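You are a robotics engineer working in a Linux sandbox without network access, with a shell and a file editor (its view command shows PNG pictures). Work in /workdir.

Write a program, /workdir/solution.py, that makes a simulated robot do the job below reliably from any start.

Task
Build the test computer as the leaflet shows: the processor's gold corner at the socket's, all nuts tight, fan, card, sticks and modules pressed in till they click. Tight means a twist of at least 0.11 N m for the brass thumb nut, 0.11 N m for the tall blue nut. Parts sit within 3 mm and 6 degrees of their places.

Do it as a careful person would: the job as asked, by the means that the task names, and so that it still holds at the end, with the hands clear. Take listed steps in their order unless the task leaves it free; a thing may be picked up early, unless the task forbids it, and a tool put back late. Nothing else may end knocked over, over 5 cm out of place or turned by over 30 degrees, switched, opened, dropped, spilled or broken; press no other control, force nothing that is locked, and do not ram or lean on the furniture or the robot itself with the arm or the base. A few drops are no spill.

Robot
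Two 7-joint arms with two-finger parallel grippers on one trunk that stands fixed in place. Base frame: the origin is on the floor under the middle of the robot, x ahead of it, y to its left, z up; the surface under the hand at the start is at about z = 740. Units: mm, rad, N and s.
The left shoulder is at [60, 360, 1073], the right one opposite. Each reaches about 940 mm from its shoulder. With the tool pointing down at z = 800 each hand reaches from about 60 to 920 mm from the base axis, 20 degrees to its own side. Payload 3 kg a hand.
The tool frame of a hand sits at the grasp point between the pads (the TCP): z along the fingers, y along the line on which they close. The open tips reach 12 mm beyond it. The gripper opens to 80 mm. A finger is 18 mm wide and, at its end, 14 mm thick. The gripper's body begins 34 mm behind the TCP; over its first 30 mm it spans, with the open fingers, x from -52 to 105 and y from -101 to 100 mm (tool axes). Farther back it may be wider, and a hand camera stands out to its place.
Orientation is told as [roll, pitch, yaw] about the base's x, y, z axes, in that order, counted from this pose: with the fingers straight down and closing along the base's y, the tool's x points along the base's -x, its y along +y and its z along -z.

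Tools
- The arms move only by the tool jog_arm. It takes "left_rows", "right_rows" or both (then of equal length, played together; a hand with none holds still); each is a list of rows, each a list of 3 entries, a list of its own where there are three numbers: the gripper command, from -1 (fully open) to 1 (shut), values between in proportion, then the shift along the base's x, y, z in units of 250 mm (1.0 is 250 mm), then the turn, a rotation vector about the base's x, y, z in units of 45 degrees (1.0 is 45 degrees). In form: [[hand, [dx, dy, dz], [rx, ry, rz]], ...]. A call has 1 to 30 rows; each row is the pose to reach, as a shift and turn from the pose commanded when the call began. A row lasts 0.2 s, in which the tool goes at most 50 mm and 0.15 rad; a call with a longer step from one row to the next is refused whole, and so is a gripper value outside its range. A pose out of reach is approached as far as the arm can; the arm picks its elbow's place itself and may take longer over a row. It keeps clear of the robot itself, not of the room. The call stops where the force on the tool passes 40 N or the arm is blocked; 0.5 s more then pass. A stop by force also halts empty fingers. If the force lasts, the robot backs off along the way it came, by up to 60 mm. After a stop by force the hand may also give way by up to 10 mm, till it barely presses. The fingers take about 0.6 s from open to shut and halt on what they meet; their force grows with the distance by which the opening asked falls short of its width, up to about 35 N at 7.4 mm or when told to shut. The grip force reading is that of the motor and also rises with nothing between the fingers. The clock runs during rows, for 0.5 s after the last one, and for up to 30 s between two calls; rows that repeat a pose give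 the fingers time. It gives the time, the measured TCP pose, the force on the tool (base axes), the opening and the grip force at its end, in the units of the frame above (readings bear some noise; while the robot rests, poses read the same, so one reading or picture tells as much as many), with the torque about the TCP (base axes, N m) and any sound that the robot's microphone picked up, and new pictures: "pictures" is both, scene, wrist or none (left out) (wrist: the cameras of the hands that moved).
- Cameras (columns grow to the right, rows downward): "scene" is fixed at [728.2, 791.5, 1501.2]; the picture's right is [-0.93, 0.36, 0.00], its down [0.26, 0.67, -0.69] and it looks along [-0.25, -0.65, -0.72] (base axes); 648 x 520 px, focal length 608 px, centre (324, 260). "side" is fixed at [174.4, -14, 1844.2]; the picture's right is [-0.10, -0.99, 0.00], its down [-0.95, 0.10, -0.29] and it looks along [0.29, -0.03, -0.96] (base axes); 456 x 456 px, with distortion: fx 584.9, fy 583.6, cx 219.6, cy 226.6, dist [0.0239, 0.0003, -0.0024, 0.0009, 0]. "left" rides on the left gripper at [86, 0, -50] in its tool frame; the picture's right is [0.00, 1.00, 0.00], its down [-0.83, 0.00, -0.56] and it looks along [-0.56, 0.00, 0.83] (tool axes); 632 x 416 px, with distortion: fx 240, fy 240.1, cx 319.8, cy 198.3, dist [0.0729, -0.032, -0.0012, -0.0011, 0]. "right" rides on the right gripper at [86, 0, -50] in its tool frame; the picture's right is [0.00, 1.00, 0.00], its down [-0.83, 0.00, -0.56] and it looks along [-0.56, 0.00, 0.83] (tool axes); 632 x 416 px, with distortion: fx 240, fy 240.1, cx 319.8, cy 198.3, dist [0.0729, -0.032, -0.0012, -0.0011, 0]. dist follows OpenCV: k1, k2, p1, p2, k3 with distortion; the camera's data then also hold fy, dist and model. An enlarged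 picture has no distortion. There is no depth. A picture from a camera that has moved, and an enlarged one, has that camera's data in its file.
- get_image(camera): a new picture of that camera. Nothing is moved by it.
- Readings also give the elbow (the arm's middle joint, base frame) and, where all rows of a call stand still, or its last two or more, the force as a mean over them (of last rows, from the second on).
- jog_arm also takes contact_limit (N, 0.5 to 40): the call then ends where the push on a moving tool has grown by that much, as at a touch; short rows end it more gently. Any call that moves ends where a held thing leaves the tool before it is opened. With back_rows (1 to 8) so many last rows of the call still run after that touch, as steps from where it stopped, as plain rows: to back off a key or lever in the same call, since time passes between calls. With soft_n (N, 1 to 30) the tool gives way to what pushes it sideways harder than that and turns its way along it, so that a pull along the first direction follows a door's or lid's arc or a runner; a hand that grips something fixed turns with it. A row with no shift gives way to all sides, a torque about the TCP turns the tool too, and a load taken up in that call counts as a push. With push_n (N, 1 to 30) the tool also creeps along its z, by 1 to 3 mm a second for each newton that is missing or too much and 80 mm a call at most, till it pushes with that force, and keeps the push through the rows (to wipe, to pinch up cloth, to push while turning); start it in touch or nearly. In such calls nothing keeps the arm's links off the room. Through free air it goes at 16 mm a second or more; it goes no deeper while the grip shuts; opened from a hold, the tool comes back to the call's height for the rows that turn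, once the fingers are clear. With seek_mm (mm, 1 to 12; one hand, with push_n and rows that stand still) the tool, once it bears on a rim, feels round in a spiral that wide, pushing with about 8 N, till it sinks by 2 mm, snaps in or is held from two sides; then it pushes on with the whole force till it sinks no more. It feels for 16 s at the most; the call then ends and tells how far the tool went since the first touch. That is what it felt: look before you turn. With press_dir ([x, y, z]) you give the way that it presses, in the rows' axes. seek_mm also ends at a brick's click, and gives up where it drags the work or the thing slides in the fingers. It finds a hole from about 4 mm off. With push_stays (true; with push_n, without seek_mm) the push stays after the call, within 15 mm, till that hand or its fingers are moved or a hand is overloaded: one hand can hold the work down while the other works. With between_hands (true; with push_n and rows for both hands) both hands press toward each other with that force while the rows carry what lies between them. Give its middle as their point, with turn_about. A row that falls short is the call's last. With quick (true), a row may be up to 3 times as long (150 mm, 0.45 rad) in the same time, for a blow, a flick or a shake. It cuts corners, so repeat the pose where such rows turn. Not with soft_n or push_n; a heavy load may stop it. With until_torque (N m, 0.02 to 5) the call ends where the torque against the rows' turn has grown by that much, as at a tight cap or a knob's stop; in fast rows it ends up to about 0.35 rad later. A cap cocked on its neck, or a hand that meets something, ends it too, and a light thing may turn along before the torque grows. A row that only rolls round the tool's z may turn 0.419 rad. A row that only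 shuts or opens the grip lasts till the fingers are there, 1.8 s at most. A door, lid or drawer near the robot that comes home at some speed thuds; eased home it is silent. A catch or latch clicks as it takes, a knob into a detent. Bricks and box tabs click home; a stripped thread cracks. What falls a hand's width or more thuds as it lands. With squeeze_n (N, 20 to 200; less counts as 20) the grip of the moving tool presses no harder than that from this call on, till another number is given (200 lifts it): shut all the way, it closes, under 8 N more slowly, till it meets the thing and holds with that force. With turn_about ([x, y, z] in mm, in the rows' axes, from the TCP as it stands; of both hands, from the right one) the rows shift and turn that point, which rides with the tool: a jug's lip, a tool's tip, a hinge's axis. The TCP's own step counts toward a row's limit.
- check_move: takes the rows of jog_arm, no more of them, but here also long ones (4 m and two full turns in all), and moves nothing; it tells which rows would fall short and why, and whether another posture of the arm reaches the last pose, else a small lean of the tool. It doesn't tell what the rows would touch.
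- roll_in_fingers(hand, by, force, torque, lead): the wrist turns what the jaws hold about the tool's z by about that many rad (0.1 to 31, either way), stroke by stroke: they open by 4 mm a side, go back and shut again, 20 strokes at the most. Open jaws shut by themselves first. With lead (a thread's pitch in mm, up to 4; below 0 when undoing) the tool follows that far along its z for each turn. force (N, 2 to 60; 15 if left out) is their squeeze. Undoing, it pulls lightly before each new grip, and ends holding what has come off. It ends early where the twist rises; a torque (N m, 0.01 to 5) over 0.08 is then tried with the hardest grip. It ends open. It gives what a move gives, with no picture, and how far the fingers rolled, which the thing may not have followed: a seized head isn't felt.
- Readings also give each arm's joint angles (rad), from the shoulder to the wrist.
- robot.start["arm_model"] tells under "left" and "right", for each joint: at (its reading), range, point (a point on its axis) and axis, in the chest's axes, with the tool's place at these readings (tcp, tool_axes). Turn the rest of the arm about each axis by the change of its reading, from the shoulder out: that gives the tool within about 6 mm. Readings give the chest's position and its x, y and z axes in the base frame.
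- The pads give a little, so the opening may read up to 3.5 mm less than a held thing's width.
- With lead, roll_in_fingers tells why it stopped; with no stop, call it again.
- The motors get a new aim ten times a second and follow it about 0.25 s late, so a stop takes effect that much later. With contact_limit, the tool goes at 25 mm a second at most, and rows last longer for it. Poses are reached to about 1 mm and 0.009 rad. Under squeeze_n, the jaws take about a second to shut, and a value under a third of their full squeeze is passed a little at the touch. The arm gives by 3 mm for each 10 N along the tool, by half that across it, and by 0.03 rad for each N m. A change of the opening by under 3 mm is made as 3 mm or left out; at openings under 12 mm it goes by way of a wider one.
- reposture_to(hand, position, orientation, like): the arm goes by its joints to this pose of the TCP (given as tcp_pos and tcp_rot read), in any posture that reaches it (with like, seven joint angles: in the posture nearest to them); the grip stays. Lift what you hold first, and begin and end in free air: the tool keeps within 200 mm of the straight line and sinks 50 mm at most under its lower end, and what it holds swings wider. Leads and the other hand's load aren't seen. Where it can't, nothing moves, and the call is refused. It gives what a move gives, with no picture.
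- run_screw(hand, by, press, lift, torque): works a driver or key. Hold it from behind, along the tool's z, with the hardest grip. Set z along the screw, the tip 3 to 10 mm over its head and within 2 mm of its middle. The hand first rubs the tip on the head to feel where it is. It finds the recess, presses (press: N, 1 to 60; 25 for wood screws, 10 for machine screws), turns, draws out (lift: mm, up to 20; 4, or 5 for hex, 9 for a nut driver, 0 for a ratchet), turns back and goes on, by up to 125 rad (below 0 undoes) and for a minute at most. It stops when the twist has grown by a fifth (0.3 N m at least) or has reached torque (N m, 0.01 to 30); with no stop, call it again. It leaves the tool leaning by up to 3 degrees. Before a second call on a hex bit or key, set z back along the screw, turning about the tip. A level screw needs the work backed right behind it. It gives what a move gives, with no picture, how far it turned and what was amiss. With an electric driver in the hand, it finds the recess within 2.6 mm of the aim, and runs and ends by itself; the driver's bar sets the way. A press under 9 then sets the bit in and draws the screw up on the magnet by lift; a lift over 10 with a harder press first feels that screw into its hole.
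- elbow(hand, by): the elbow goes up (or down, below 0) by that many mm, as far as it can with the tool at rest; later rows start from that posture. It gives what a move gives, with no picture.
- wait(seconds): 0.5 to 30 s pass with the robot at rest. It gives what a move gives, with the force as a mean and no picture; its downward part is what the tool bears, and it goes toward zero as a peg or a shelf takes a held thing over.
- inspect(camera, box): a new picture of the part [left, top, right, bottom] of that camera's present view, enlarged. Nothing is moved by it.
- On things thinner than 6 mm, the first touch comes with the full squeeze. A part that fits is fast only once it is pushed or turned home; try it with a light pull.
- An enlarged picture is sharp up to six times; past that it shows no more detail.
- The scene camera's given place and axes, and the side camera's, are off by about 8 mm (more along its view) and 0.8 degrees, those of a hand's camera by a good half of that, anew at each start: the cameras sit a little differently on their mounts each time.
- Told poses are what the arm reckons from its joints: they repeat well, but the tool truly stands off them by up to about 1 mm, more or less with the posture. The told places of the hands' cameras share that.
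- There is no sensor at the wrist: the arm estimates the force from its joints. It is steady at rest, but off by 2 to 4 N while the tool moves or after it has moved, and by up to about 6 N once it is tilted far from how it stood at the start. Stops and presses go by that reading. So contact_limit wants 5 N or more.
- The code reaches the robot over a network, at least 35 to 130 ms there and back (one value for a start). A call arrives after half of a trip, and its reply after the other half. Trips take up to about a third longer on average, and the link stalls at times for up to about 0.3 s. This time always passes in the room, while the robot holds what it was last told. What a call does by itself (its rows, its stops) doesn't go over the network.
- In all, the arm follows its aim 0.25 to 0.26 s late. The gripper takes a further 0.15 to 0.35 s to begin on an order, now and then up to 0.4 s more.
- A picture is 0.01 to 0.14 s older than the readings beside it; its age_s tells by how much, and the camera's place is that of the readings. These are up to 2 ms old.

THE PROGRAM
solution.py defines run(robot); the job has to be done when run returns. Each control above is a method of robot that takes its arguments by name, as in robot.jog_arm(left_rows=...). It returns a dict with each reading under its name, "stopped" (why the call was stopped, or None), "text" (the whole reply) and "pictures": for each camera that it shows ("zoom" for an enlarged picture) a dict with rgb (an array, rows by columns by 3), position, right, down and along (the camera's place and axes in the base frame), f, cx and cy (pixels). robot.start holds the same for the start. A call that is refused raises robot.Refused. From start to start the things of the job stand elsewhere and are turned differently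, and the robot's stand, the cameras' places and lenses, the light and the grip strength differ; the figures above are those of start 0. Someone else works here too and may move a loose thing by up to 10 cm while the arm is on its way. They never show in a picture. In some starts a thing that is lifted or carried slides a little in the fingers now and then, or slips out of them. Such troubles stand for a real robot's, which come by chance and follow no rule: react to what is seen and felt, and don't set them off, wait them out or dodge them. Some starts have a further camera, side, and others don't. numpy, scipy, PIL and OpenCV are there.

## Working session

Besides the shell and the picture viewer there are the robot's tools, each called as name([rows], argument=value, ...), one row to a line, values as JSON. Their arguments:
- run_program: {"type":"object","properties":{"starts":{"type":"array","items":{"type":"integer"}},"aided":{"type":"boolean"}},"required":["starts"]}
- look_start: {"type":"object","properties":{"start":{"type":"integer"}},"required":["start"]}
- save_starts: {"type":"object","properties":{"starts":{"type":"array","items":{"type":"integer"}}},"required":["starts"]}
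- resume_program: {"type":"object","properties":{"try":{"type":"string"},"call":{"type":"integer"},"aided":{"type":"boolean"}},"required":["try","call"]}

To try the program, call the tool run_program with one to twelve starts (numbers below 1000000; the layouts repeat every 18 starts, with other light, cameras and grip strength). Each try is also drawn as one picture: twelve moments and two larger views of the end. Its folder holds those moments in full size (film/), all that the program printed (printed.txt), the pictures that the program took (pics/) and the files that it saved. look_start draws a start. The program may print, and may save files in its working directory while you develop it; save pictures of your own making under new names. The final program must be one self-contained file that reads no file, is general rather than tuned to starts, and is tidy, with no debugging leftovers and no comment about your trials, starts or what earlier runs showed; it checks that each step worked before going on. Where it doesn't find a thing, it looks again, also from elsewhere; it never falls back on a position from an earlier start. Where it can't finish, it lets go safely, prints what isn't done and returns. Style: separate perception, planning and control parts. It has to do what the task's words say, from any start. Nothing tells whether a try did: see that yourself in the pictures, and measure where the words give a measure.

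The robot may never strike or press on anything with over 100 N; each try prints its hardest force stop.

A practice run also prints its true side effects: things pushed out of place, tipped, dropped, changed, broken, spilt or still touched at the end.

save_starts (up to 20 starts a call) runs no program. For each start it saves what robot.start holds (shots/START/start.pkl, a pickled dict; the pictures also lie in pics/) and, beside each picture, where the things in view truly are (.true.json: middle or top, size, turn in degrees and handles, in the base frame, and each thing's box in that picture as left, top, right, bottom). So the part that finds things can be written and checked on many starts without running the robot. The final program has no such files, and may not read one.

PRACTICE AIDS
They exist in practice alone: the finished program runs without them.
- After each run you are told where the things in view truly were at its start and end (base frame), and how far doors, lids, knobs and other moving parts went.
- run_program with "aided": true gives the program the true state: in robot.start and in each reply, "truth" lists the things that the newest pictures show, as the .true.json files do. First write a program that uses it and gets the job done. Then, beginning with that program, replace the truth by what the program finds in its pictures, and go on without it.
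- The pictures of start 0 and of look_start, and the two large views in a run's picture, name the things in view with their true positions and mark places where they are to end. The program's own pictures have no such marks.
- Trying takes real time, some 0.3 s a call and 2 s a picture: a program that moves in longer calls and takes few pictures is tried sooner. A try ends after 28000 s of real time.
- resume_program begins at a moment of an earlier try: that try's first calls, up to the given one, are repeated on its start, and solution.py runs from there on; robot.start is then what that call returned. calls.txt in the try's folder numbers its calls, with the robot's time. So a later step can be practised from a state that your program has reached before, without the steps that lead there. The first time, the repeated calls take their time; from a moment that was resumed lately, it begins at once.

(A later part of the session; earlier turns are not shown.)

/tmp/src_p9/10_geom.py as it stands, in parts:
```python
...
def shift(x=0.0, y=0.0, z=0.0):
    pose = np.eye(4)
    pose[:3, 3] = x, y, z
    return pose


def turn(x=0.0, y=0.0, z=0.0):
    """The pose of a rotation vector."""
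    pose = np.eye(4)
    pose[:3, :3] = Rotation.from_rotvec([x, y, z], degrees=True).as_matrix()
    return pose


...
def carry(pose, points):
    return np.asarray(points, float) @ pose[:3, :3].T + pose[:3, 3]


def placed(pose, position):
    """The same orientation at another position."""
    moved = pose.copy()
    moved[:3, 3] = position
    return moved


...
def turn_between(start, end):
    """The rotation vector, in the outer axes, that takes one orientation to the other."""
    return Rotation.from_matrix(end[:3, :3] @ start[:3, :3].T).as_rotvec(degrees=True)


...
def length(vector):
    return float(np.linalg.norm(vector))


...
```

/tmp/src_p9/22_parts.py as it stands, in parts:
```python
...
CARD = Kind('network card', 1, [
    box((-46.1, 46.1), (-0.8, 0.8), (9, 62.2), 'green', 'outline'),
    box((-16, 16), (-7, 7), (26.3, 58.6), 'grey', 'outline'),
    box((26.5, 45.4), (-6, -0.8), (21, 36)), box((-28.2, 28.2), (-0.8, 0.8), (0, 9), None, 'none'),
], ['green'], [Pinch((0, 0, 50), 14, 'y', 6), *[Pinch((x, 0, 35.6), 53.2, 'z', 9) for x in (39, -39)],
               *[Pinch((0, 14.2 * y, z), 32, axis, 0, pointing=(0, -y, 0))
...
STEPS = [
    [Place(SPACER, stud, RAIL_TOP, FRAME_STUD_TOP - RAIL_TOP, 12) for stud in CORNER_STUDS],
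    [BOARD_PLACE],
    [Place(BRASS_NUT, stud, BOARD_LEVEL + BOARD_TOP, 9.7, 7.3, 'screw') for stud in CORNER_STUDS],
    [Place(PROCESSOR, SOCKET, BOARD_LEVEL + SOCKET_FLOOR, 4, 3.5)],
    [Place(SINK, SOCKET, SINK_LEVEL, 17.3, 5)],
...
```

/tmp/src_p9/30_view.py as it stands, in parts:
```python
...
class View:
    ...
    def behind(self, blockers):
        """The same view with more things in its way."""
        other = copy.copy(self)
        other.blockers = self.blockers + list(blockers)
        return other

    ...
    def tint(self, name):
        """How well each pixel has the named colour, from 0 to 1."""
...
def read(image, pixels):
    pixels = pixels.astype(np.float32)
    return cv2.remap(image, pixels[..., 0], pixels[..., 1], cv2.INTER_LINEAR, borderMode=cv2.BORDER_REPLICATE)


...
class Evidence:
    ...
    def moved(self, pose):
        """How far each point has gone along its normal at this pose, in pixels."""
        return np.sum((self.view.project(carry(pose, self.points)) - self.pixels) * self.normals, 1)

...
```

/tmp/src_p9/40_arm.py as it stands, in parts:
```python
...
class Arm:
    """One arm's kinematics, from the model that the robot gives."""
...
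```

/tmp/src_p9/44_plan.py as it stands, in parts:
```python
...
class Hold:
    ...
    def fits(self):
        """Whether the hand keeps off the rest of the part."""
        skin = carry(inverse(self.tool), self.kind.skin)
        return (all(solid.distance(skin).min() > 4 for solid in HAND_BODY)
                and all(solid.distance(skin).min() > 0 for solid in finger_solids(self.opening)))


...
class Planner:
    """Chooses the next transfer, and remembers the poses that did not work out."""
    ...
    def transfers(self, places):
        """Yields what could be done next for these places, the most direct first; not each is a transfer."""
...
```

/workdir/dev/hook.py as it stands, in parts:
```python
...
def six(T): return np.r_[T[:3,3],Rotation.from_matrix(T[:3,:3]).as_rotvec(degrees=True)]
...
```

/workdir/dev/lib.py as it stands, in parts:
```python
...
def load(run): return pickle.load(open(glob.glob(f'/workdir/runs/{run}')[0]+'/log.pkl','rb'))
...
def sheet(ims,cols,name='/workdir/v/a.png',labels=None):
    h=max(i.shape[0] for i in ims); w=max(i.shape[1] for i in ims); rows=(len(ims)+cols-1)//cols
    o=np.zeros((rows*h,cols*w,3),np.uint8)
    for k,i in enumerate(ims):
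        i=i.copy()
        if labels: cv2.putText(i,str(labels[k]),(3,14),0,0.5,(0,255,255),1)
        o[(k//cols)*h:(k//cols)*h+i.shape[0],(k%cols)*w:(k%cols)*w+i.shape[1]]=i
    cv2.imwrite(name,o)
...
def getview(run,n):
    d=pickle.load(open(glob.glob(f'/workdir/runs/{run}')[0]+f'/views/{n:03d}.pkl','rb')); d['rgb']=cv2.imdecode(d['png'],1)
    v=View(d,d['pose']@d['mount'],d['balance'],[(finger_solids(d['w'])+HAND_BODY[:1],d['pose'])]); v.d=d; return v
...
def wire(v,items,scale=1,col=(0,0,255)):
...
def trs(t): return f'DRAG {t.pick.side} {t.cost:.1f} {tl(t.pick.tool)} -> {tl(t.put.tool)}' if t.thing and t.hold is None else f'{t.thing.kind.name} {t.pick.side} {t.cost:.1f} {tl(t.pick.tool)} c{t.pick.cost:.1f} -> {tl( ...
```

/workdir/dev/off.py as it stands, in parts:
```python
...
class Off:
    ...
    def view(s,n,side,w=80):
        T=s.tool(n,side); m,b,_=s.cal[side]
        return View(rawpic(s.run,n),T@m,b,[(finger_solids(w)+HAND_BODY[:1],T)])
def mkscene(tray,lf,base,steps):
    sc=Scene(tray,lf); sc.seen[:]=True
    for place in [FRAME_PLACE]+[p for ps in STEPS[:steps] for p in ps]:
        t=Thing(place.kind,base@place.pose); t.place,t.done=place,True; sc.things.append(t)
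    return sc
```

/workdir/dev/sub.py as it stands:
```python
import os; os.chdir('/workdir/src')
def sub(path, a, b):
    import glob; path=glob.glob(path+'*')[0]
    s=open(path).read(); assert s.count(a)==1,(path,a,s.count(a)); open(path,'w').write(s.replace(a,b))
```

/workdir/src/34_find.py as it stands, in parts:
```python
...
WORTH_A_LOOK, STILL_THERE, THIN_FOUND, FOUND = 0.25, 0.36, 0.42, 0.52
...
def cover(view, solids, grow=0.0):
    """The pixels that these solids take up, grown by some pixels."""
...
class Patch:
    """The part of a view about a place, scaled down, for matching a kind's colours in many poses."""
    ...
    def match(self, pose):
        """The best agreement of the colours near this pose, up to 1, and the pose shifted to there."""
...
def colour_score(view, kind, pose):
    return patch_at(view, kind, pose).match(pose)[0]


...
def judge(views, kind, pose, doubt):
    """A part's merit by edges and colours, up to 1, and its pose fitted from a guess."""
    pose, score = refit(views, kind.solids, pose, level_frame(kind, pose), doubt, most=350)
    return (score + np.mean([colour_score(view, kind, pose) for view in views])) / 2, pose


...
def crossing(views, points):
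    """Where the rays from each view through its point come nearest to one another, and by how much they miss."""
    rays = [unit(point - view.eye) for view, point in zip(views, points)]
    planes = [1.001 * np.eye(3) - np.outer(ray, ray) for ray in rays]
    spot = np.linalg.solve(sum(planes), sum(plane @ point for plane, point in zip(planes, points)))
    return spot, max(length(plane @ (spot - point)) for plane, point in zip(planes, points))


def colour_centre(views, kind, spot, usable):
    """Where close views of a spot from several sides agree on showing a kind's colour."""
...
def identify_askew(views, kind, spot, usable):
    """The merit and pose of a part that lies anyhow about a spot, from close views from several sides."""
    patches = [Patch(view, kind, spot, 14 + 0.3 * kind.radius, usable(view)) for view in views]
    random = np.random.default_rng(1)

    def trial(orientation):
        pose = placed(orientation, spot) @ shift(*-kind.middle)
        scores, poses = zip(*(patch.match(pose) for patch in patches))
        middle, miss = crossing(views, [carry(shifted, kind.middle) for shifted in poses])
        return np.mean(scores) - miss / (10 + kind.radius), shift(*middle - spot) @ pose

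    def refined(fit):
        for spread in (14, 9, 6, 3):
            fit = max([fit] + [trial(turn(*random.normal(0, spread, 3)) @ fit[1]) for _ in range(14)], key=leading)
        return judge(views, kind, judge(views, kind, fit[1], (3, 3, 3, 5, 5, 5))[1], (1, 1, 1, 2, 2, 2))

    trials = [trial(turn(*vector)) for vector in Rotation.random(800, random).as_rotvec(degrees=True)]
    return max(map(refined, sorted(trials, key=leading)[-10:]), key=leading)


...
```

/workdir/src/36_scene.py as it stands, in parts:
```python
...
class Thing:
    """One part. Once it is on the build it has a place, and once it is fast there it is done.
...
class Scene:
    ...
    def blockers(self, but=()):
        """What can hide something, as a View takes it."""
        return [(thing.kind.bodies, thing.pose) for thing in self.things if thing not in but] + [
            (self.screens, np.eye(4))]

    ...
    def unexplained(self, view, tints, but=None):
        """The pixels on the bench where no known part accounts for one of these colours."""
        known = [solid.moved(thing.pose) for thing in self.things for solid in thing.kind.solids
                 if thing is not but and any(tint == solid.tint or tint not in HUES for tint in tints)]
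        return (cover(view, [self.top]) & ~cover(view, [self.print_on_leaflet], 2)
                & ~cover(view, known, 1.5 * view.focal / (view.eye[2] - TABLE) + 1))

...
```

```bash
cd /workdir; cat > dev/t34.py <<'E'
exec(open('/workdir/dev/off.py').read())
cv2.setNumThreads(1)
o=Off('050_start276'); sc=mkscene(*pickle.load(open('/tmp/s276.pkl','rb')),8)
T=shift(620.14,-245.78,766.27)@turn(-15.39,-39.68,5.92)
ims=[]
for ns in ((13,14,15),(18,19,20),(28,29,30)):
    V=[getview('052*',n) for n in ns]; spot=crossing(V,[v.eye+200*v.camera[:3,2] for v in V])[0]
    th=Thing(CARD,shift(*spot-CARD.middle)); V=[v.behind(sc.blockers([th])) for v in V]
    def usable(view): return sc.unexplained(view, CARD.tints[:1], th) & ~cover(view, moved(*view.blockers[0]), 2)
    t=time.time(); m,p=judge(V,CARD,T,(1,1,1,2,2,2)); print(spot,colour_centre(V,CARD,spot,usable),m,six(p),[colour_score(v,CARD,p) for v in V],time.time()-t)
    ims+=[cv2.resize(wire(v,[(CARD.solids,p)]),None,fx=.4,fy=.4) for v in V]+[cv2.resize(np.dstack([(v.tint('green')*200+50)*usable(v),(v.tint('grey')*200+50)*usable(v),0*usable(v)]).astype('u1'),None,fx=.4,fy=.4) for v in V]
sheet(ims,6)
E
python3 dev/t34.py; grep -n "HUES" -B1 -A28 src/30_view.py | sed -n 1,110p; grep -n "def fit_shape" -A48 src/30_view.py; grep -l "askew v" runs/*/log.txt | wc -l;  grep "askew v" runs/*/log.txt | awk '{print $1,$3,$4,$5,$6}' | sed 's/runs\///;s/\/log.txt:[^ ]*//' | tr '\n' ';'
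```

```text
[ 604.13 -240.75  761.93] [ 608.93 -238.44  799.32] 0.4874425960412707 [ 620.   -246.1   766.17  -15.64  -39.7     5.77] [0.42106810651215315, 0.29366979355998885, 0.49425806740155703] 0.13418292999267578
[ 620.07 -216.89  756.16] [ 609.19 -235.13  803.33] 0.4607572029472302 [ 619.87 -245.98  766.25  -15.51  -39.34    5.98] [0.33977629717521024, 0.2967998263481469, 0.5551833000156462] 0.11681365966796875
[ 621.19 -216.27  756.46] [ 609.24 -235.    802.98] 0.482017785736451 [ 620.15 -245.99  766.24  -15.69  -39.74    5.86] [0.3444941818536419, 0.2974412793423058, 0.5360855529150858] 0.1154642105102539
5-# Hue, its tolerance and the least saturation of each colour that things have.
6:HUES = {'teal': (184, 16, 0.22), 'orange': (22, 11, 0.45), 'gold': (59, 26, 0.48),
7-        'red': (1, 10, 0.4), 'blue': (219, 16, 0.3), 'purple': (270, 24, 0.24),
8-        'green': (128, 34, 0.18), 'tan': (38, 12, 0.2)}
9-
10-
11-def ramp(values, start, end):
12-    return np.clip((values - start) / (end - start), 0, 1)
13-
14-
15-class View:
16-    """A picture without distortion, taken from a known place."""
17-
18-    def __init__(self, picture, camera, balance=(1.0, 1.0, 1.0), blockers=()):
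19-        self.rgb = picture['rgb'].astype(np.float32) * np.float32(balance)
20-        self.focal = picture['f']
21-        self.centre = np.array([picture['cx'], picture['cy']]) - 0.5
22-        self.camera = camera
23-        self.eye = camera[:3, 3]
24-        self.blockers = list(blockers)
25-        self._tints = {}
26-
27-    def behind(self, blockers):
28-        """The same view with more things in its way."""
29-        other = copy.copy(self)
30-        other.blockers = self.blockers + list(blockers)
31-        return other
32-
33-    def project(self, points):
34-        local = (np.asarray(points, float) - self.eye) @ self.camera[:3, :3]
--
68-            hue, saturation, value = self._tints['hsv']
69:            if name in HUES:
70:                middle, tolerance, least = HUES[name]
71-                fit = (ramp(np.abs(wrap(hue - middle)), tolerance + 4, tolerance - 4)
72-                       * ramp(saturation, least - 0.07, least + 0.07) * ramp(value, 14, 30))
73-            elif name == 'dark':
74-                fit = ramp(value, 130, 20) * (1 - self.tint('teal') * ramp(value, 30, 55))
75-            elif name == 'light':
76-                fit = ramp(value, 40, 190) * ramp(saturation, 0.45, 0.2)
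77-            else:
78-                fit = ramp(saturation * value / (value + 20), 0.27, 0.13)
79-            self._tints[name] = fit.astype(np.float32)
80-        return self._tints[name]
81-
82-
83-def read(image, pixels):
84-    pixels = pixels.astype(np.float32)
85-    return cv2.remap(image, pixels[..., 0], pixels[..., 1], cv2.INTER_LINEAR, borderMode=cv2.BORDER_REPLICATE)
86-
87-
88-def edge_points(solids, pose, view, most=500):
89-    """Points on a shape's visible edges: place, outward way in the picture, tint and solid.
90-
91-    An edge with the shape's own colour on both sides is left out.
92-    """
93-    eye = carry(inverse(pose), view.eye)
94-    shown = [(index, solid, *solid.edges_from(eye)) for index, solid in enumerate(solids) if solid.show != 'none']
95-    starts, ends, outline = (np.concatenate([entry[k] for entry in shown]) for k in (2, 3, 4))
96-    owner = np.concatenate([np.full(len(entry[2]), entry[0]) for entry in shown])
97-    first, last = view.project(carry(pose, starts)), view.project(carry(pose, ends))
98-    reach = np.r_[0, np.cumsum(np.minimum(np.linalg.norm(last - first, axis=1), 800))]
215:def fit_shape(sights, pose, doubt, rounds=3, most=500):
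216-    """Fit a shape to pictures, from a guess.
217-
218-    sights pairs each view with the solids that it shows; doubt gives how far the guess may be
219-    off along and about the shape's own axes (0 holds it). Gives the pose and a score up to 1.
220-    """
221-    basis = np.diag(np.array(doubt, float))[np.array(doubt) > 0]
222-    size = max(length(solid.middle) + solid.radius for solid in sights[0][1] if solid.show != 'none')
223-    reach = 1.2 * max(doubt[:3]) + np.radians(max(doubt[3:])) * size * 0.8
224-    score = 0.0
225-    for stage in range(rounds):
226-        shrink = 0.3 ** stage
227-        proofs = [Evidence(solids, pose, view, reach * shrink, most) for view, solids in sights]
228-        proofs = [proof for proof in proofs if len(proof.points) > 5]
229-        if not proofs:
230-            return pose, 0.0
231-        if stage == 0 or (stage == 1 and max(proof.step for proof in proofs) > 0.9):
232-            pose = search_pose(proofs, pose, basis * shrink)
233-        pose, score = settle_pose(proofs, pose, basis, (2.0, 1.5, 1.2, 1.0, 1.0))
234-    return pose, score
235-
236-
74
026_start108 v63 spacer 0.89 [;026_start108 v78 spacer 0.83 [;026_start108 v104 memory stick 0.71;026_start108 v118 memory stick 0.69;026_start108 v131 memory stick 0.72;026_start108 v141 memory stick 0.76;026_start108 v144 memory stick 0.79;026_start108 v147 memory stick 0.78;026_start108 v150 memory stick 0.78;026_start108 v196 yellow module 0.72;026_start108 v203 yellow module 0.7;026_start108 v210 yellow module 0.73;026_start108 v217 yellow module 0.73;026_start108 v224 yellow module 0.73;026_start116 v62 spacer 0.86 [;026_start116 v77 spacer 0.79 [685.1;026_start116 v109 memory stick 0.75;026_start116 v129 network card 0.77;026_start116 v135 network card 0.71;026_start116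 v157 red module 0.71;026_start116 v175 purple module 0.72;026_start116 v199 yellow module 0.23;026_start116 v202 yellow module 0.66;026_start116 v217 yellow module 0.65;026_start116 v231 yellow module 0.67;026_start116 v247 yellow module 0.65;026_start116 v261 yellow module 0.66;026_start116 v273 yellow module 0.63;026_start116 v287 yellow module 0.67;026_start116 v303 yellow module 0.67;026_start116 v317 yellow module 0.65;026_start116 v329 yellow module 0.65;026_start116 v343 yellow module 0.66;026_start116 v357 yellow module 0.66;026_start116 v371 yellow module 0.66;026_start116 v383 yellow module 0.64;026_start116 v397 yellow module 0.68;026_start116 v411 yellow module 0.66;026_start118 v75 spacer 0.14 [;026_start118 v84 spacer 0.8 [626.1;026_start118 v116 memory stick 0.73;026_start118 v136 network card 0.72;026_start118 v142 network card 0.73;026_start118 v147 network card 0.72;026_start118 v152 network card 0.73;026_start118 v167 red module 0.7;026_start118 v173 red module 0.71;026_start118 v179 red module 0.72;026_start118 v185 red module 0.72;026_start118 v191 red module 0.73;026_start118 v199 red module 0.66;026_start118 v205 red module 0.71;026_start118 v211 red module 0.72;026_start118 v219 red module 0.73;026_start118 v225 red module 0.69;026_start118 v231 red module 0.71;026_start118 v237 red module 0.72;026_start118 v243 red module 0.71;026_start118 v249 red module 0.66;026_start118 v255 red module 0.7;026_start118 v261 red module 0.72;026_start118 v275 purple module 0.82;026_start118 v282 purple module 0.82;026_start118 v288 purple module 0.79;026_start118 v294 purple module 0.78;026_start118 v300 purple module 0.79;026_start118 v306 purple module 0.79;026_start118 v312 purple module 0.79;026_start118 v318 purple module 0.8;026_start118 v324 purple module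 0.8;026_start118 v330 purple module 0.81;026_start118 v336 purple module 0.8;026_start118 v342 purple module 0.8;026_start118 v348 purple module 0.8;026_start118 v354 purple module 0.79;026_start118 v360 purple module 0.8;026_start118 v366 purple module 0.79;026_start118 v388 yellow module 0.73;026_start118 v395 yellow module 0.71;026_start118 v402 yellow module 0.71;026_start118 v409 yellow module 0.71;026_start118 v416 yellow module 0.74;026_start118 v423 yellow module 0.69;026_start118 v430 yellow module 0.72;026_start118 v437 yellow module 0.69;026_start118 v444 yellow module 0.71;026_start118 v451 yellow module 0.7;026_start118 v458 yellow module 0.69;026_start118 v465 yellow module 0.69;026_start118 v472 yellow module 0.73;026_start118 v479 yellow module 0.7;026_start118 v486 yellow module 0.72;026_start118 v493 yellow module 0.73;026_start125 v50 spacer 0.0 [635.6;026_start125 v67 spacer 0.83 [;026_start125 v82 spacer 0.8 [;026_start125 v114 memory stick 0.67;026_start125 v121 memory stick 0.75;026_start125 v126 memory stick 0.75;026_start125 v131 memory stick 0.75;026_start125 v136 memory stick 0.75;026_start125 v149 network card 0.75;026_start125 v155 network card 0.71;026_start125 v162 network card 0.72;026_start125 v169 network card 0.72;026_start125 v176 network card 0.7;026_start125 v183 network card 0.71;026_start125 v190 network card 0.69;026_start125 v197 network card 0.71;026_start125 v204 network card 0.7;026_start125 v211 network card 0.72;026_start125 v218 network card 0.71;026_start125 v225 network card 0.7;026_start125 v232 network card 0.71;026_start125 v248 network card 0.5;026_start125 v267 network card 0.42;026_start125 v301 red module 0.71;026_start125 v320 purple module 0.29;026_start125 v325 purple module 0.42;026_start125 v331 purple module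 0.72;026_start125 v338 purple module 0.64;026_start125 v345 purple module 0.7;026_start125 v351 purple module 0.7;026_start125 v358 purple module 0.71;026_start125 v364 purple module 0.7;026_start125 v371 purple module 0.71;026_start125 v377 purple module 0.71;026_start125 v384 purple module 0.71;026_start125 v390 purple module 0.7;026_start125 v397 purple module 0.7;026_start125 v404 purple module 0.71;026_start125 v410 purple module 0.73;026_start125 v417 purple module 0.7;026_start125 v424 purple module 0.7;026_start125 v440 yellow module 0.12;026_start125 v443 yellow module 0.73;026_start125 v450 yellow module 0.74;026_start125 v457 yellow module 0.72;026_start125 v464 yellow module 0.74;026_start125 v471 yellow module 0.76;026_start125 v478 yellow module 0.74;026_start125 v485 yellow module 0.73;026_start125 v492 yellow module 0.73;026_start125 v499 yellow module 0.74;026_start125 v506 yellow module 0.75;026_start125 v513 yellow module 0.74;026_start125 v520 yellow module 0.74;026_start125 v527 yellow module 0.73;026_start125 v534 yellow module 0.74;026_start125 v541 yellow module 0.72;026_start125 v548 yellow module 0.72;027_start109 v82 processor 0.76 [;027_start109 v95 heat sink 0.54;027_start109 v108 fan 0.87 [;027_start109 v130 memory stick 0.74;027_start109 v146 network card 0.75;027_start109 v152 network card 0.74;027_start109 v158 network card 0.75;027_start109 v175 red module 0.68;027_start109 v198 red module 0.6;027_start109 v212 purple module 0.73;027_start109 v228 purple module 0.7;027_start109 v244 purple module 0.78;027_start109 v256 yellow module 0.7;027_start110 v56 spacer 0.87 [;027_start110 v87 processor 0.28 [;027_start110 v90 processor 0.09 [;027_start110 v93 processor 0.05 [;027_start110 v102 processor 0.18 [;027_start110 v105 processor 0.68 [;027_start110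 v111 processor 0.72 [486.8;027_start110 v125 heat sink 0.55;027_start110 v138 fan 0.84 [;027_start110 v159 memory stick 0.72;027_start110 v163 memory stick 0.75;027_start110 v167 memory stick 0.76;027_start110 v171 memory stick 0.76;027_start110 v175 memory stick 0.76;027_start110 v183 network card 0.73;027_start110 v186 network card 0.71;027_start110 v191 network card 0.72;027_start110 v194 network card 0.72;027_start110 v200 network card 0.7;027_start110 v205 network card 0.71;027_start110 v208 network card 0.72;027_start110 v215 red module 0.68;027_start110 v221 red module 0.73;027_start110 v227 red module 0.77;027_start110 v275 purple module 0.72;027_start110 v292 yellow module 0.71;027_start111 v65 spacer 0.0 [401.6;027_start111 v103 processor 0.73 [;027_start111 v115 heat sink 0.73;027_start111 v128 fan 0.85 [;027_start111 v151 memory stick 0.63;027_start111 v158 memory stick 0.78;027_start111 v165 memory stick 0.69;027_start111 v183 network card 0.74;027_start111 v186 network card 0.72;027_start111 v189 network card 0.73;027_start111 v192 network card 0.73;027_start111 v197 network card 0.72;027_start111 v202 network card 0.73;027_start111 v207 network card 0.73;027_start111 v210 network card 0.73;027_start111 v221 red module 0.73;027_start111 v238 purple module 0.66;027_start111 v244 purple module 0.7;027_start111 v260 purple module 0.64;027_start111 v267 purple module 0.78;027_start111 v284 yellow module 0.7;027_start112 v76 processor 0.79 [;027_start112 v82 processor 0.82 [;027_start112 v88 processor 0.79 [;027_start112 v94 processor 0.81 [;027_start112 v101 processor 0.82 [;027_start112 v107 processor 0.81 [;027_start112 v113 processor 0.8 [;027_start112 v119 processor 0.82 [548.;027_start112 v125 processor 0.8 [538.7;027_start112 v132 processor 0.82 [526.;027_start112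 v139 processor 0.79 [511.3;027_start112 v146 heat sink 0.75;027_start112 v159 fan 0.85 [;027_start112 v181 memory stick 0.72;027_start112 v197 network card 0.74;027_start112 v200 network card 0.72;027_start112 v203 network card 0.73;027_start112 v206 network card 0.71;027_start112 v211 network card 0.74;027_start112 v214 network card 0.71;027_start112 v223 red module 0.63;027_start112 v230 red module 0.75;027_start112 v245 purple module 0.7;027_start112 v258 yellow module 0.71;027_start123 v85 processor 0.26 [;027_start123 v88 processor 0.05 [;027_start123 v96 processor 0.35 [;027_start123 v99 processor 0.04 [721.3;027_start123 v102 processor 0.01 [655.5;027_start123 v110 processor 0.01 [704.2;027_start123 v113 processor 0.04 [;027_start123 v116 processor 0.19 [;027_start123 v124 processor 0.31 [;027_start123 v127 processor 0.0 [653.5;027_start123 v130 processor 0.04 [722.8;027_start123 v139 processor 0.01 [662.3;027_start123 v142 processor 0.31 [;027_start123 v150 processor 0.34 [;027_start123 v153 processor 0.03 [;027_start123 v156 processor 0.0 [688.4;027_start123 v163 heat sink 0.75;027_start123 v167 heat sink 0.21;027_start123 v172 heat sink 0.74;027_start123 v185 fan 0.81 [;027_start123 v207 memory stick 0.76;027_start123 v212 memory stick 0.71;027_start123 v218 memory stick 0.71;027_start123 v237 memory stick 0.8;027_start123 v241 memory stick 0.85;027_start123 v244 memory stick 0.83;027_start123 v247 memory stick 0.85;027_start123 v257 network card 0.18;027_start123 v260 network card 0.19;027_start123 v270 network card 0.16;027_start123 v273 network card 0.01;027_start123 v283 network card 0.2;027_start123 v286 network card 0.04;027_start123 v296 network card 0.19;027_start123 v299 network card 0.17;027_start123 v305 network card 0.15;027_start123 v315 network card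 0.19;027_start123 v318 network card 0.01;027_start123 v330 network card 0.2;027_start123 v333 network card 0.05;027_start123 v341 red module 0.73;027_start123 v348 red module 0.74;027_start123 v356 red module 0.74;027_start123 v372 purple module 0.65;027_start123 v385 purple module 0.64;027_start123 v391 purple module 0.67;027_start123 v417 yellow module 0.7;027_start123 v430 yellow module 0.19;027_start123 v440 yellow module 0.13;027_start123 v450 yellow module 0.16;027_start123 v453 yellow module 0.11;027_start123 v462 yellow module 0.1;027_start123 v470 yellow module 0.1;027_start143 v79 processor 0.77 [;027_start143 v92 heat sink 0.77;027_start143 v99 heat sink 0.75;027_start143 v112 fan 0.83 [;027_start143 v134 memory stick 0.7;027_start143 v137 memory stick 0.75;027_start143 v143 memory stick 0.73;027_start143 v161 network card 0.72;027_start143 v178 red module 0.67;027_start143 v191 purple module 0.72;027_start143 v197 purple module 0.68;027_start143 v213 purple module 0.57;027_start143 v220 purple module 0.64;027_start143 v236 purple module 0.62;027_start143 v255 purple module 0.67;027_start143 v261 purple module 0.59;027_start143 v268 yellow module 0.7;027_start143 v277 yellow module 0.61;028_start147 v169 memory stick 0.73;028_start149 v63 spacer 0.81 [;028_start149 v207 yellow module 0.77;028_start151 v129 processor 0.74 [;028_start151 v141 processor 0.04 [;028_start151 v144 processor 0.01 [;028_start151 v147 processor 0.02 [554.2;028_start151 v155 processor 0.02 [;028_start151 v158 processor 0.03 [622.6;028_start151 v161 processor 0.0 [;028_start151 v169 processor 0.0 [566.1;028_start151 v172 processor 0.01 [;028_start151 v175 processor 0.03 [;028_start151 v183 processor 0.02 [;028_start151 v186 processor 0.0 [554.3;028_start151 v189 processor 0.04 [622.4;028_start151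 v197 processor 0.0 [;028_start151 v200 processor 0.01 [;028_start151 v208 processor 0.01 [;028_start151 v211 processor 0.04 [625.4;028_start151 v214 processor 0.0 [575.7;028_start151 v222 processor 0.01 [564.9;028_start151 v225 processor 0.03 [;028_start151 v228 processor 0.04 [;028_start151 v236 processor 0.01 [;028_start151 v239 processor 0.01 [550.5;028_start151 v242 processor 0.04 [640.9;028_start151 v250 processor 0.0 [580.8;028_start151 v253 processor 0.04 [;028_start151 v261 processor 0.01 [;028_start151 v264 processor 0.03 [621.7;028_start151 v267 processor 0.0 [;028_start151 v275 processor 0.0 [571.6;028_start151 v278 processor 0.01 [;028_start151 v281 processor 0.06 [;028_start152 v97 brass nut 0.74;028_start154 v107 brass nut 0.7;028_start154 v192 memory stick 0.67;028_start159 v207 yellow module 0.72;028_start161 v140 heat sink 0.51;028_start161 v224 red module 0.61;028_start161 v231 red module 0.65;028_start161 v252 yellow module 0.74;029_start165 v99 brass nut 0.67;029_start171 v62 spacer 0.05 [517.5;029_start173 v209 yellow module 0.68;029_start174 v81 spacer 0.18 [;029_start174 v101 spacer 0.16 [;029_start174 v168 brass nut 0.71;029_start175 v200 red module 0.7;029_start175 v217 yellow module 0.73;029_start176 v215 yellow module 0.7;030_start180 v92 processor 0.6 [605.6;030_start180 v100 processor 0.74 [469.4;030_start180 v108 processor 0.72 [469.2;030_start180 v116 processor 0.74 [468.8;030_start180 v124 processor 0.74 [472.6;030_start180 v138 heat sink 0.76;030_start180 v163 fan 0.31 [;030_start180 v166 fan 0.62 [;030_start180 v175 fan 0.82 [;030_start180 v190 memory stick 0.55;030_start180 v218 network card 0.78;030_start180 v226 network card 0.73;030_start180 v234 network card 0.74;030_start180 v251 red module 0.73;030_start180 v259 red module 0.77;030_start180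 v280 red module 0.8;030_start180 v288 red module 0.81;030_start180 v353 yellow module 0.69;030_start181 v45 spacer 0.79 [635.8;030_start181 v69 spacer 0.82 [;030_start181 v72 spacer 0.84 [529.8;030_start181 v102 processor 0.74 [624.4;030_start181 v112 processor 0.73 [626.6;030_start181 v125 heat sink 0.77;030_start181 v139 fan 0.84 [;030_start181 v145 fan 0.83 [;030_start181 v170 fan 0.08 [;030_start181 v173 fan 0.04 [;030_start181 v176 fan 0.1 [669.7;030_start181 v184 fan 0.06 [594.3;030_start181 v187 fan 0.1 [669.6;030_start181 v190 fan 0.32 [;030_start181 v199 fan 0.23 [;030_start181 v202 fan 0.31 [;030_start181 v205 fan 0.05 [596.1;030_start181 v224 memory stick 0.8;030_start181 v236 memory stick 0.79;030_start181 v246 memory stick 0.75;030_start181 v267 memory stick 0.83;030_start181 v288 network card 0.6;030_start181 v305 red module 0.65;030_start181 v319 purple module 0.49;030_start181 v379 purple module 0.66;030_start181 v388 yellow module 0.75;030_start182 v85 processor 0.68 [647.3;030_start182 v94 processor 0.75 [631.7;030_start182 v107 heat sink 0.54;030_start182 v121 fan 0.85 [;030_start182 v153 network card 0.73;030_start182 v171 red module 0.72;030_start182 v187 purple module 0.74;030_start182 v204 yellow module 0.71;030_start185 v45 spacer 0.0 [601.5;030_start185 v78 spacer 0.78 [;030_start185 v101 processor 0.42 [;030_start185 v110 processor 0.51 [671.1;030_start185 v119 processor 0.71 [;030_start185 v128 processor 0.76 [653.9;030_start185 v137 processor 0.69 [632.6;030_start185 v146 processor 0.7 [;030_start185 v155 processor 0.75 [699.;030_start185 v164 processor 0.72 [665.2;030_start185 v173 processor 0.66 [;030_start185 v182 processor 0.71 [666.;030_start185 v191 processor 0.75 [;030_start185 v199 heat sink 0.77;030_start185 v214 fan 0.86 [;030_start185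 v246 network card 0.71;030_start185 v267 red module 0.75;030_start185 v274 red module 0.83;030_start185 v294 red module 0.56;030_start185 v312 purple module 0.56;030_start185 v342 yellow module 0.77;030_start185 v368 yellow module 0.03;030_start186 v77 processor 0.74 [;030_start186 v91 heat sink 0.75;030_start186 v105 fan 0.86 [;030_start186 v119 memory stick 0.78;030_start186 v180 memory stick 0.73;030_start186 v187 memory stick 0.74;030_start186 v195 network card 0.72;030_start186 v212 network card 0.42;030_start186 v224 network card 0.42;030_start186 v235 red module 0.71;030_start186 v249 purple module 0.71;030_start186 v255 purple module 0.52;030_start186 v261 purple module 0.58;030_start186 v269 purple module 0.68;030_start186 v281 yellow module 0.09;030_start186 v293 yellow module 0.7;030_start186 v317 yellow module 0.7;030_start190 v83 processor 0.75 [;030_start190 v104 heat sink 0.77;030_start190 v120 fan 0.84 [;030_start190 v161 network card 0.65;030_start190 v179 red module 0.73;030_start190 v186 red module 0.76;030_start190 v193 red module 0.75;030_start190 v197 red module 0.0;030_start190 v204 red module 0.8;030_start190 v220 purple module 0.67;030_start190 v240 yellow module 0.68;033_start185 v3 processor 0.44 [;033_start185 v6 processor 0.43 [648.2;033_start185 v17 processor 0.73 [649.4;033_start185 v26 processor 0.73 [;033_start185 v35 processor 0.76 [650.1;033_start185 v44 processor 0.51 [621.3;033_start185 v47 processor 0.66 [;034_start112 v10 processor 0.8 [;034_start112 v20 processor 0.79 [;034_start112 v33 processor 0.76 [511.7;034_start112 v47 processor 0.77 [;034_start112 v60 processor 0.8 [506.5;035_start112 v9 processor 0.72 [535.9;036_start198 v76 spacer 0.14 [;036_start198 v230 red module 0.68;036_start200 v64 spacer 0.0 [462.2;036_start200 v84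 spacer 0.13 [;036_start201 v203 memory stick 0.49;036_start202 v176 memory stick 0.76;036_start202 v215 purple module 0.65;036_start203 v203 yellow module 0.75;036_start204 v199 network card 0.54;036_start205 v207 yellow module 0.67;036_start206 v84 brass nut 0.69;036_start206 v128 brass nut 0.74;036_start206 v135 brass nut 0.67;036_start206 v191 fan 0.81 [;036_start206 v205 memory stick 0.72;036_start206 v249 yellow module 0.7;036_start213 v66 spacer 0.84 [;036_start213 v212 yellow module 0.71;036_start215 v69 spacer 0.44 [;036_start215 v72 spacer 0.44 [560.4;036_start215 v151 spacer 0.42 [642.4;036_start215 v154 spacer 0.38 [598.2;036_start215 v169 spacer 0.01 [;036_start215 v172 spacer 0.0 [;036_start215 v188 spacer 0.41 [;036_start215 v199 spacer 0.23 [643.8;036_start215 v230 spacer 0.02 [;036_start215 v233 spacer 0.41 [642.8;038_start227 v94 brass nut 0.0;038_start227 v219 yellow module 0.68;038_start228 v82 spacer 0.85 [;038_start228 v99 spacer 0.77 [;038_start228 v102 spacer 0.77 [664.4;038_start229 v170 fan 0.8 [;038_start229 v215 yellow module 0.72;038_start229 v222 yellow module 0.72;038_start230 v206 yellow module 0.68;038_start231 v140 heat sink 0.77;038_start231 v218 yellow module 0.73;038_start232 v47 spacer 0.73 [613.;038_start233 v51 spacer 0.85 [587.2;038_start233 v71 spacer 0.87 [577.;038_start233 v135 brass nut 0.68;038_start233 v143 brass nut 0.73;038_start234 v55 spacer 0.86 [575.9;038_start234 v71 spacer 0.78 [;038_start234 v87 spacer 0.79 [558.8;038_start234 v155 processor 0.73 [;038_start234 v162 processor 0.75 [;038_start234 v169 processor 0.76 [468.9;038_start234 v247 network card 0.66;038_start235 v47 spacer 0.78 [;038_start235 v70 spacer 0.85 [;038_start235 v73 spacer 0.87 [;038_start236 v95 spacer 0.42 [;038_start236 v102 spacer 0.86 [;038_start236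 v109 spacer 0.85 [622.1;038_start236 v118 spacer 0.87 [486.9;038_start237 v114 brass nut 0.62;038_start237 v212 memory stick 0.75;038_start237 v220 memory stick 0.72;038_start238 v79 brass nut 0.73;038_start238 v195 network card 0.72;038_start238 v222 network card 0.31;038_start238 v231 network card 0.16;038_start238 v241 network card 0.03;038_start238 v250 network card 0.17;038_start238 v253 network card 0.28;038_start238 v263 network card 0.14;038_start238 v272 network card 0.2;038_start238 v281 network card 0.04;038_start238 v290 network card 0.12;038_start238 v293 network card 0.26;038_start238 v303 network card 0.17;038_start238 v312 network card 0.19;038_start238 v321 network card 0.05;038_start238 v330 network card 0.14;038_start238 v333 network card 0.33;038_start238 v343 network card 0.19;038_start238 v352 network card 0.17;039_start238 v10 network card 0.31;039_start238 v26 network card 0.44;039_start238 v29 network card 0.54;039_start238 v41 network card 0.4;039_start238 v44 network card 0.46;039_start238 v47 network card 0.53;039_start238 v59 network card 0.42;039_start238 v62 network card 0.56;039_start238 v74 network card 0.4;039_start238 v86 network card 0.28;039_start238 v95 network card 0.22;039_start238 v105 network card 0.22;039_start238 v115 network card 0.02;039_start238 v118 network card 0.26;039_start238 v128 network card 0.27;039_start238 v137 network card 0.26;039_start238 v147 network card 0.4;040_start238 v10 network card 0.33;041_start239 v200 yellow module 0.74;041_start240 v45 spacer 0.0 [667.7;041_start240 v76 spacer 0.26 [494.6;041_start240 v85 spacer 0.18 [;041_start241 v72 spacer 0.0 [468.2;041_start241 v215 yellow module 0.67;041_start242 v172 blue nut 0.71;041_start242 v179 blue nut 0.68;041_start242 v187 blue nut 0.68;041_start242 v195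 blue nut 0.72;041_start242 v202 blue nut 0.74;041_start242 v248 memory stick 0.64;041_start242 v266 memory stick 0.54;041_start242 v278 memory stick 0.66;041_start242 v310 yellow module 0.71;041_start244 v89 brass nut 0.59;041_start244 v92 brass nut 0.65;041_start244 v231 yellow module 0.73;041_start245 v208 yellow module 0.67;041_start247 v94 brass nut 0.73;041_start247 v215 yellow module 0.71;041_start248 v205 yellow module 0.69;041_start249 v212 yellow module 0.69;041_start250 v54 spacer 0.82 [646.1;041_start250 v223 yellow module 0.7;047_start252 v78 spacer 0.17 [;047_start252 v166 processor 0.63 [;047_start252 v258 memory stick 0.7;047_start252 v280 memory stick 0.71;047_start263 v241 network card 0.51;047_start263 v259 yellow module 0.7;047_start264 v143 blue nut 0.83;047_start264 v262 yellow module 0.74;047_start264 v270 yellow module 0.63;047_start265 v93 brass nut 0.72;047_start265 v123 brass nut 0.72;047_start265 v129 brass nut 0.72;047_start265 v135 brass nut 0.7;047_start265 v141 brass nut 0.71;047_start265 v147 brass nut 0.7;047_start265 v153 brass nut 0.75;047_start265 v201 blue nut 0.81;047_start265 v208 blue nut 0.82;047_start265 v215 blue nut 0.82;047_start265 v307 red module 0.71;047_start265 v313 red module 0.73;047_start265 v319 red module 0.76;047_start265 v325 red module 0.74;047_start265 v331 red module 0.76;047_start265 v337 red module 0.75;047_start265 v343 red module 0.76;047_start265 v349 red module 0.74;047_start265 v355 red module 0.74;047_start265 v361 red module 0.75;047_start265 v367 red module 0.75;047_start266 v165 blue nut 0.78;047_start266 v172 blue nut 0.73;047_start266 v256 memory stick 0.62;047_start266 v274 memory stick 0.66;047_start266 v308 network card 0.59;047_start266 v329 yellow module 0.67;048_start263 v24 yellow module 0.66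;049_start263 v28 yellow module 0.68;052_start276 v15 network card 0.24;052_start276 v15 network card 0.31;052_start276 v20 network card 0.15;052_start276 v20 network card 0.25;052_start276 v30 network card 0.15;052_start276 v30 network card 0.35;052_start276 v37 network card 0.65;
```

```bash
cd /workdir; cat > dev/t35.py <<'E'
exec(open('/workdir/dev/off.py').read())
cv2.setNumThreads(1)
o=Off('050_start276'); sc=mkscene(*pickle.load(open('/tmp/s276.pkl','rb')),8)
T=shift(620.14,-245.78,766.27)@turn(-15.39,-39.68,5.92); kind=CARD
def err(p): return f'{length(turn_between(T,p)):.0f}/{length(carry(T,kind.middle)-carry(p,kind.middle)):.0f}'
for ns in [((13,14,15),(18,19,20)),((28,29,30),None)][int(sys.argv[1])]:
    V=[getview('052*',n) for n in ns] if ns else [o.view(n,'right') for n in (777,780,783)]
    spot=crossing(V,[v.eye+200*v.camera[:3,2] for v in V])[0]
    th=Thing(CARD,shift(*spot-CARD.middle)); views=V=[v.behind(sc.blockers([th])) for v in V]
    def usable(view): return sc.unexplained(view, CARD.tints[:1], th) & ~cover(view, moved(*view.blockers[0]), 2)
    spot=colour_centre(V,CARD,spot,usable)
    patches = [Patch(view, kind, spot, 14 + 0.3 * kind.radius, usable(view)) for view in views]
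    random = np.random.default_rng(1)
    def trial(orientation):
        pose = placed(orientation, spot) @ shift(*-kind.middle)
        scores, poses = zip(*(patch.match(pose) for patch in patches))
        middle, miss = crossing(views, [carry(shifted, kind.middle) for shifted in poses])
        return np.mean(scores) - miss / (10 + kind.radius), shift(*middle - spot) @ pose
    print('true',round(trial(T)[0],2),err(trial(T)[1]))
    trials = [trial(turn(*vector)) for vector in Rotation.random(800, random).as_rotvec(degrees=True)]
    for fit in sorted(trials, key=leading)[-10:]:
        s=f'{fit[0]:.2f} {err(fit[1])}'
        for spread in (14, 9, 6, 3):
            fit = max([fit] + [trial(turn(*random.normal(0, spread, 3)) @ fit[1]) for _ in range(14)], key=leading)
        s+=f' > {fit[0]:.2f} {err(fit[1])}'
        for d in ((3,3,3,5,5,5),(6,6,6,12,12,12),(8,8,8,20,20,20)):
            f=judge(views, kind, judge(views, kind, fit[1], d)[1], (1, 1, 1, 2, 2, 2)); s+=f' | {f[0]:.2f} {err(f[1])}'
        print(s)
E
python3 dev/t35.py 0 > /tmp/o0 & python3 dev/t35.py 1 > /tmp/o1; wait; cat /tmp/o0 /tmp/o1
```

```text
true 0.34 0/2
0.20 174/9 > 0.33 179/4 | 0.49 180/0 | 0.49 180/0 | 0.49 180/0
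0.20 35/13 > 0.27 46/13 | 0.22 43/14 | 0.17 36/15 | 0.17 35/15
0.20 143/17 > 0.27 148/11 | 0.16 150/10 | 0.12 144/9 | 0.13 154/3
0.21 152/15 > 0.30 160/16 | 0.23 167/16 | 0.20 166/16 | 0.16 178/9
0.21 50/13 > 0.28 49/13 | 0.18 46/14 | 0.17 46/14 | 0.19 29/12
0.22 148/10 > 0.32 165/14 | 0.26 175/12 | 0.29 177/11 | 0.36 180/9
0.24 153/14 > 0.27 147/12 | 0.19 147/10 | 0.12 141/10 | 0.14 152/6
0.25 180/11 > 0.25 180/11 | 0.20 179/12 | 0.28 180/14 | 0.31 180/10
0.26 169/14 > 0.28 171/16 | 0.21 178/17 | 0.22 179/9 | 0.35 180/9
0.28 23/12 > 0.29 21/12 | 0.30 20/11 | 0.41 5/3 | 0.49 0/0
true 0.33 0/3
0.18 168/27 > 0.23 161/26 | 0.20 165/25 | 0.21 174/24 | 0.30 176/28
0.18 109/15 > 0.20 136/18 | 0.19 136/17 | 0.17 152/18 | 0.15 154/17
0.18 172/18 > 0.27 177/16 | 0.22 173/15 | 0.29 179/21 | 0.28 179/21
0.18 145/3 > 0.30 170/3 | 0.26 172/5 | 0.34 180/9 | 0.34 180/9
0.18 111/14 > 0.24 140/12 | 0.23 140/10 | 0.21 141/11 | 0.20 147/14
0.18 180/14 > 0.35 178/6 | 0.44 180/0 | 0.46 180/0 | 0.45 180/0
0.18 150/11 > 0.22 143/8 | 0.18 147/7 | 0.18 148/6 | 0.13 158/7
0.18 177/19 > 0.23 180/16 | 0.18 174/14 | 0.22 173/15 | 0.22 173/15
0.19 153/10 > 0.23 147/7 | 0.18 149/6 | 0.18 148/6 | 0.19 142/4
0.27 166/1 > 0.30 172/3 | 0.25 172/6 | 0.23 176/4 | 0.35 180/9
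true 0.32 0/3
0.18 177/19 > 0.19 178/19 | 0.16 177/20 | 0.14 178/16 | 0.15 177/17
0.18 109/16 > 0.22 98/17 | 0.23 91/15 | 0.28 90/21 | 0.28 90/21
0.18 150/11 > 0.22 143/7 | 0.18 146/7 | 0.19 143/4 | 0.19 142/4
0.18 72/17 > 0.21 84/16 | 0.09 84/16 | 0.14 91/18 | 0.12 99/16
0.18 145/4 > 0.25 156/3 | 0.18 158/3 | 0.20 157/7 | 0.22 165/7
0.19 167/19 > 0.23 167/8 | 0.22 166/6 | 0.21 166/6 | 0.22 166/6
0.19 180/14 > 0.34 179/5 | 0.48 180/0 | 0.48 180/0 | 0.48 180/0
0.19 153/10 > 0.25 163/10 | 0.22 162/7 | 0.20 166/4 | 0.48 180/0
0.22 111/16 > 0.22 110/17 | 0.20 112/19 | 0.20 110/20 | 0.28 90/21
0.26 166/2 > 0.27 169/5 | 0.21 170/6 | 0.18 162/3 | 0.23 169/7
true 0.37 0/2
0.19 30/12 > 0.33 6/3 | 0.48 0/0 | 0.48 0/0 | 0.48 0/0
0.20 52/13 > 0.24 72/10 | 0.18 70/8 | 0.18 67/7 | 0.13 74/5
0.20 35/13 > 0.25 52/14 | 0.16 51/14 | 0.16 44/11 | 0.23 28/8
0.21 180/11 > 0.36 179/3 | 0.48 180/0 | 0.48 180/0 | 0.48 180/0
0.21 148/10 > 0.26 155/14 | 0.20 159/16 | 0.20 166/11 | 0.22 165/9
0.22 152/15 > 0.30 161/15 | 0.22 167/15 | 0.23 169/13 | 0.37 180/9
0.22 50/12 > 0.27 48/14 | 0.17 46/15 | 0.17 30/13 | 0.18 35/14
0.24 169/15 > 0.30 167/6 | 0.19 170/6 | 0.25 173/5 | 0.27 177/7
0.26 23/12 > 0.37 1/3 | 0.48 0/0 | 0.48 0/0 | 0.48 0/0
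0.26 153/13 > 0.26 153/13 | 0.15 152/12 | 0.18 146/10 | 0.19 165/7
```

```bash
cd /workdir; cat > /tmp/e3.py <<'E'
exec(open('/workdir/dev/sub.py').read())
sub('34','''    return max(map(refined, sorted(trials, key=leading)[-10:]), key=leading)
''','''    fits = sorted(map(refined, sorted(trials, key=leading)[-10:]), key=leading)
    if 0.7 * WORTH_A_LOOK < fits[-1][0] < FOUND:
        fits += [refined(trial(judge(views, kind, pose, (8, 8, 8, 20, 20, 20))[1])) for _, pose in fits[-6:]]
    return max(fits, key=leading)
''')
E
python3 /tmp/e3.py; cat > dev/t36.py <<'E'
exec(open('/workdir/dev/off.py').read())
cv2.setNumThreads(1)
o=Off('050_start276'); sc=mkscene(*pickle.load(open('/tmp/s276.pkl','rb')),8)
T=shift(620.14,-245.78,766.27)@turn(-15.39,-39.68,5.92); kind=CARD
def err(p): return f'{length(turn_between(T,p)):.0f}/{length(carry(T,kind.middle)-carry(p,kind.middle)):.0f}'
rng=np.random.default_rng(0)
for ns in [((13,14,15),(18,19,20)),((28,29,30),None)][int(sys.argv[1])]:
    V=[getview('052*',n) for n in ns] if ns else [o.view(n,'right') for n in (777,780,783)]
    spot=crossing(V,[v.eye+200*v.camera[:3,2] for v in V])[0]
    th=Thing(CARD,shift(*spot-CARD.middle)); views=V=[v.behind(sc.blockers([th])) for v in V]
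    def usable(view): return sc.unexplained(view, CARD.tints[:1], th) & ~cover(view, moved(*view.blockers[0]), 2)
    spot=colour_centre(V,CARD,spot,usable); t=time.time()
    print([f'{m:.2f} {err(p)}' for _ in range(4) for m,p in [identify_askew(V,CARD,spot+rng.normal(0,3,3),usable)]],(time.time()-t)/4)
if sys.argv[1]=='1':
    P=Planner(sc,{k:Arm(o.start,k) for k in('left','right')}); sc.things.append(th); th.askew=True
    for q in (T,T@turn(z=180)):
        th.pose=q; t=time.time()
        for tr in P.transfers(STEPS[8]):
            print(trs(tr),round(time.time()-t))
            if tr.thing: break
E
python3 dev/t36.py 0 > /tmp/o0 & python3 dev/t36.py 1 > /tmp/o1; wait; cat /tmp/o0 /tmp/o1
```

```text
['0.49 180/0', '0.49 180/0', '0.49 180/0', '0.49 180/0'] 17.22392576932907
['0.46 180/0', '0.45 180/0', '0.46 0/0', '0.46 180/0'] 17.959204971790314
['0.41 180/1', '0.48 180/0', '0.48 180/0', '0.36 180/9'] 16.400114119052887
['0.48 180/0', '0.48 180/0', '0.48 180/0', '0.48 180/0'] 17.741150438785553
none 0
none 2
DRAG right 40.5 (600,-239,840 y60 p0) -> (589,-283,840 y60 p0) 5
none 0
none 1
DRAG right 40.6 (600,-239,840 y60 p0) -> (589,-283,840 y60 p0) 4
```

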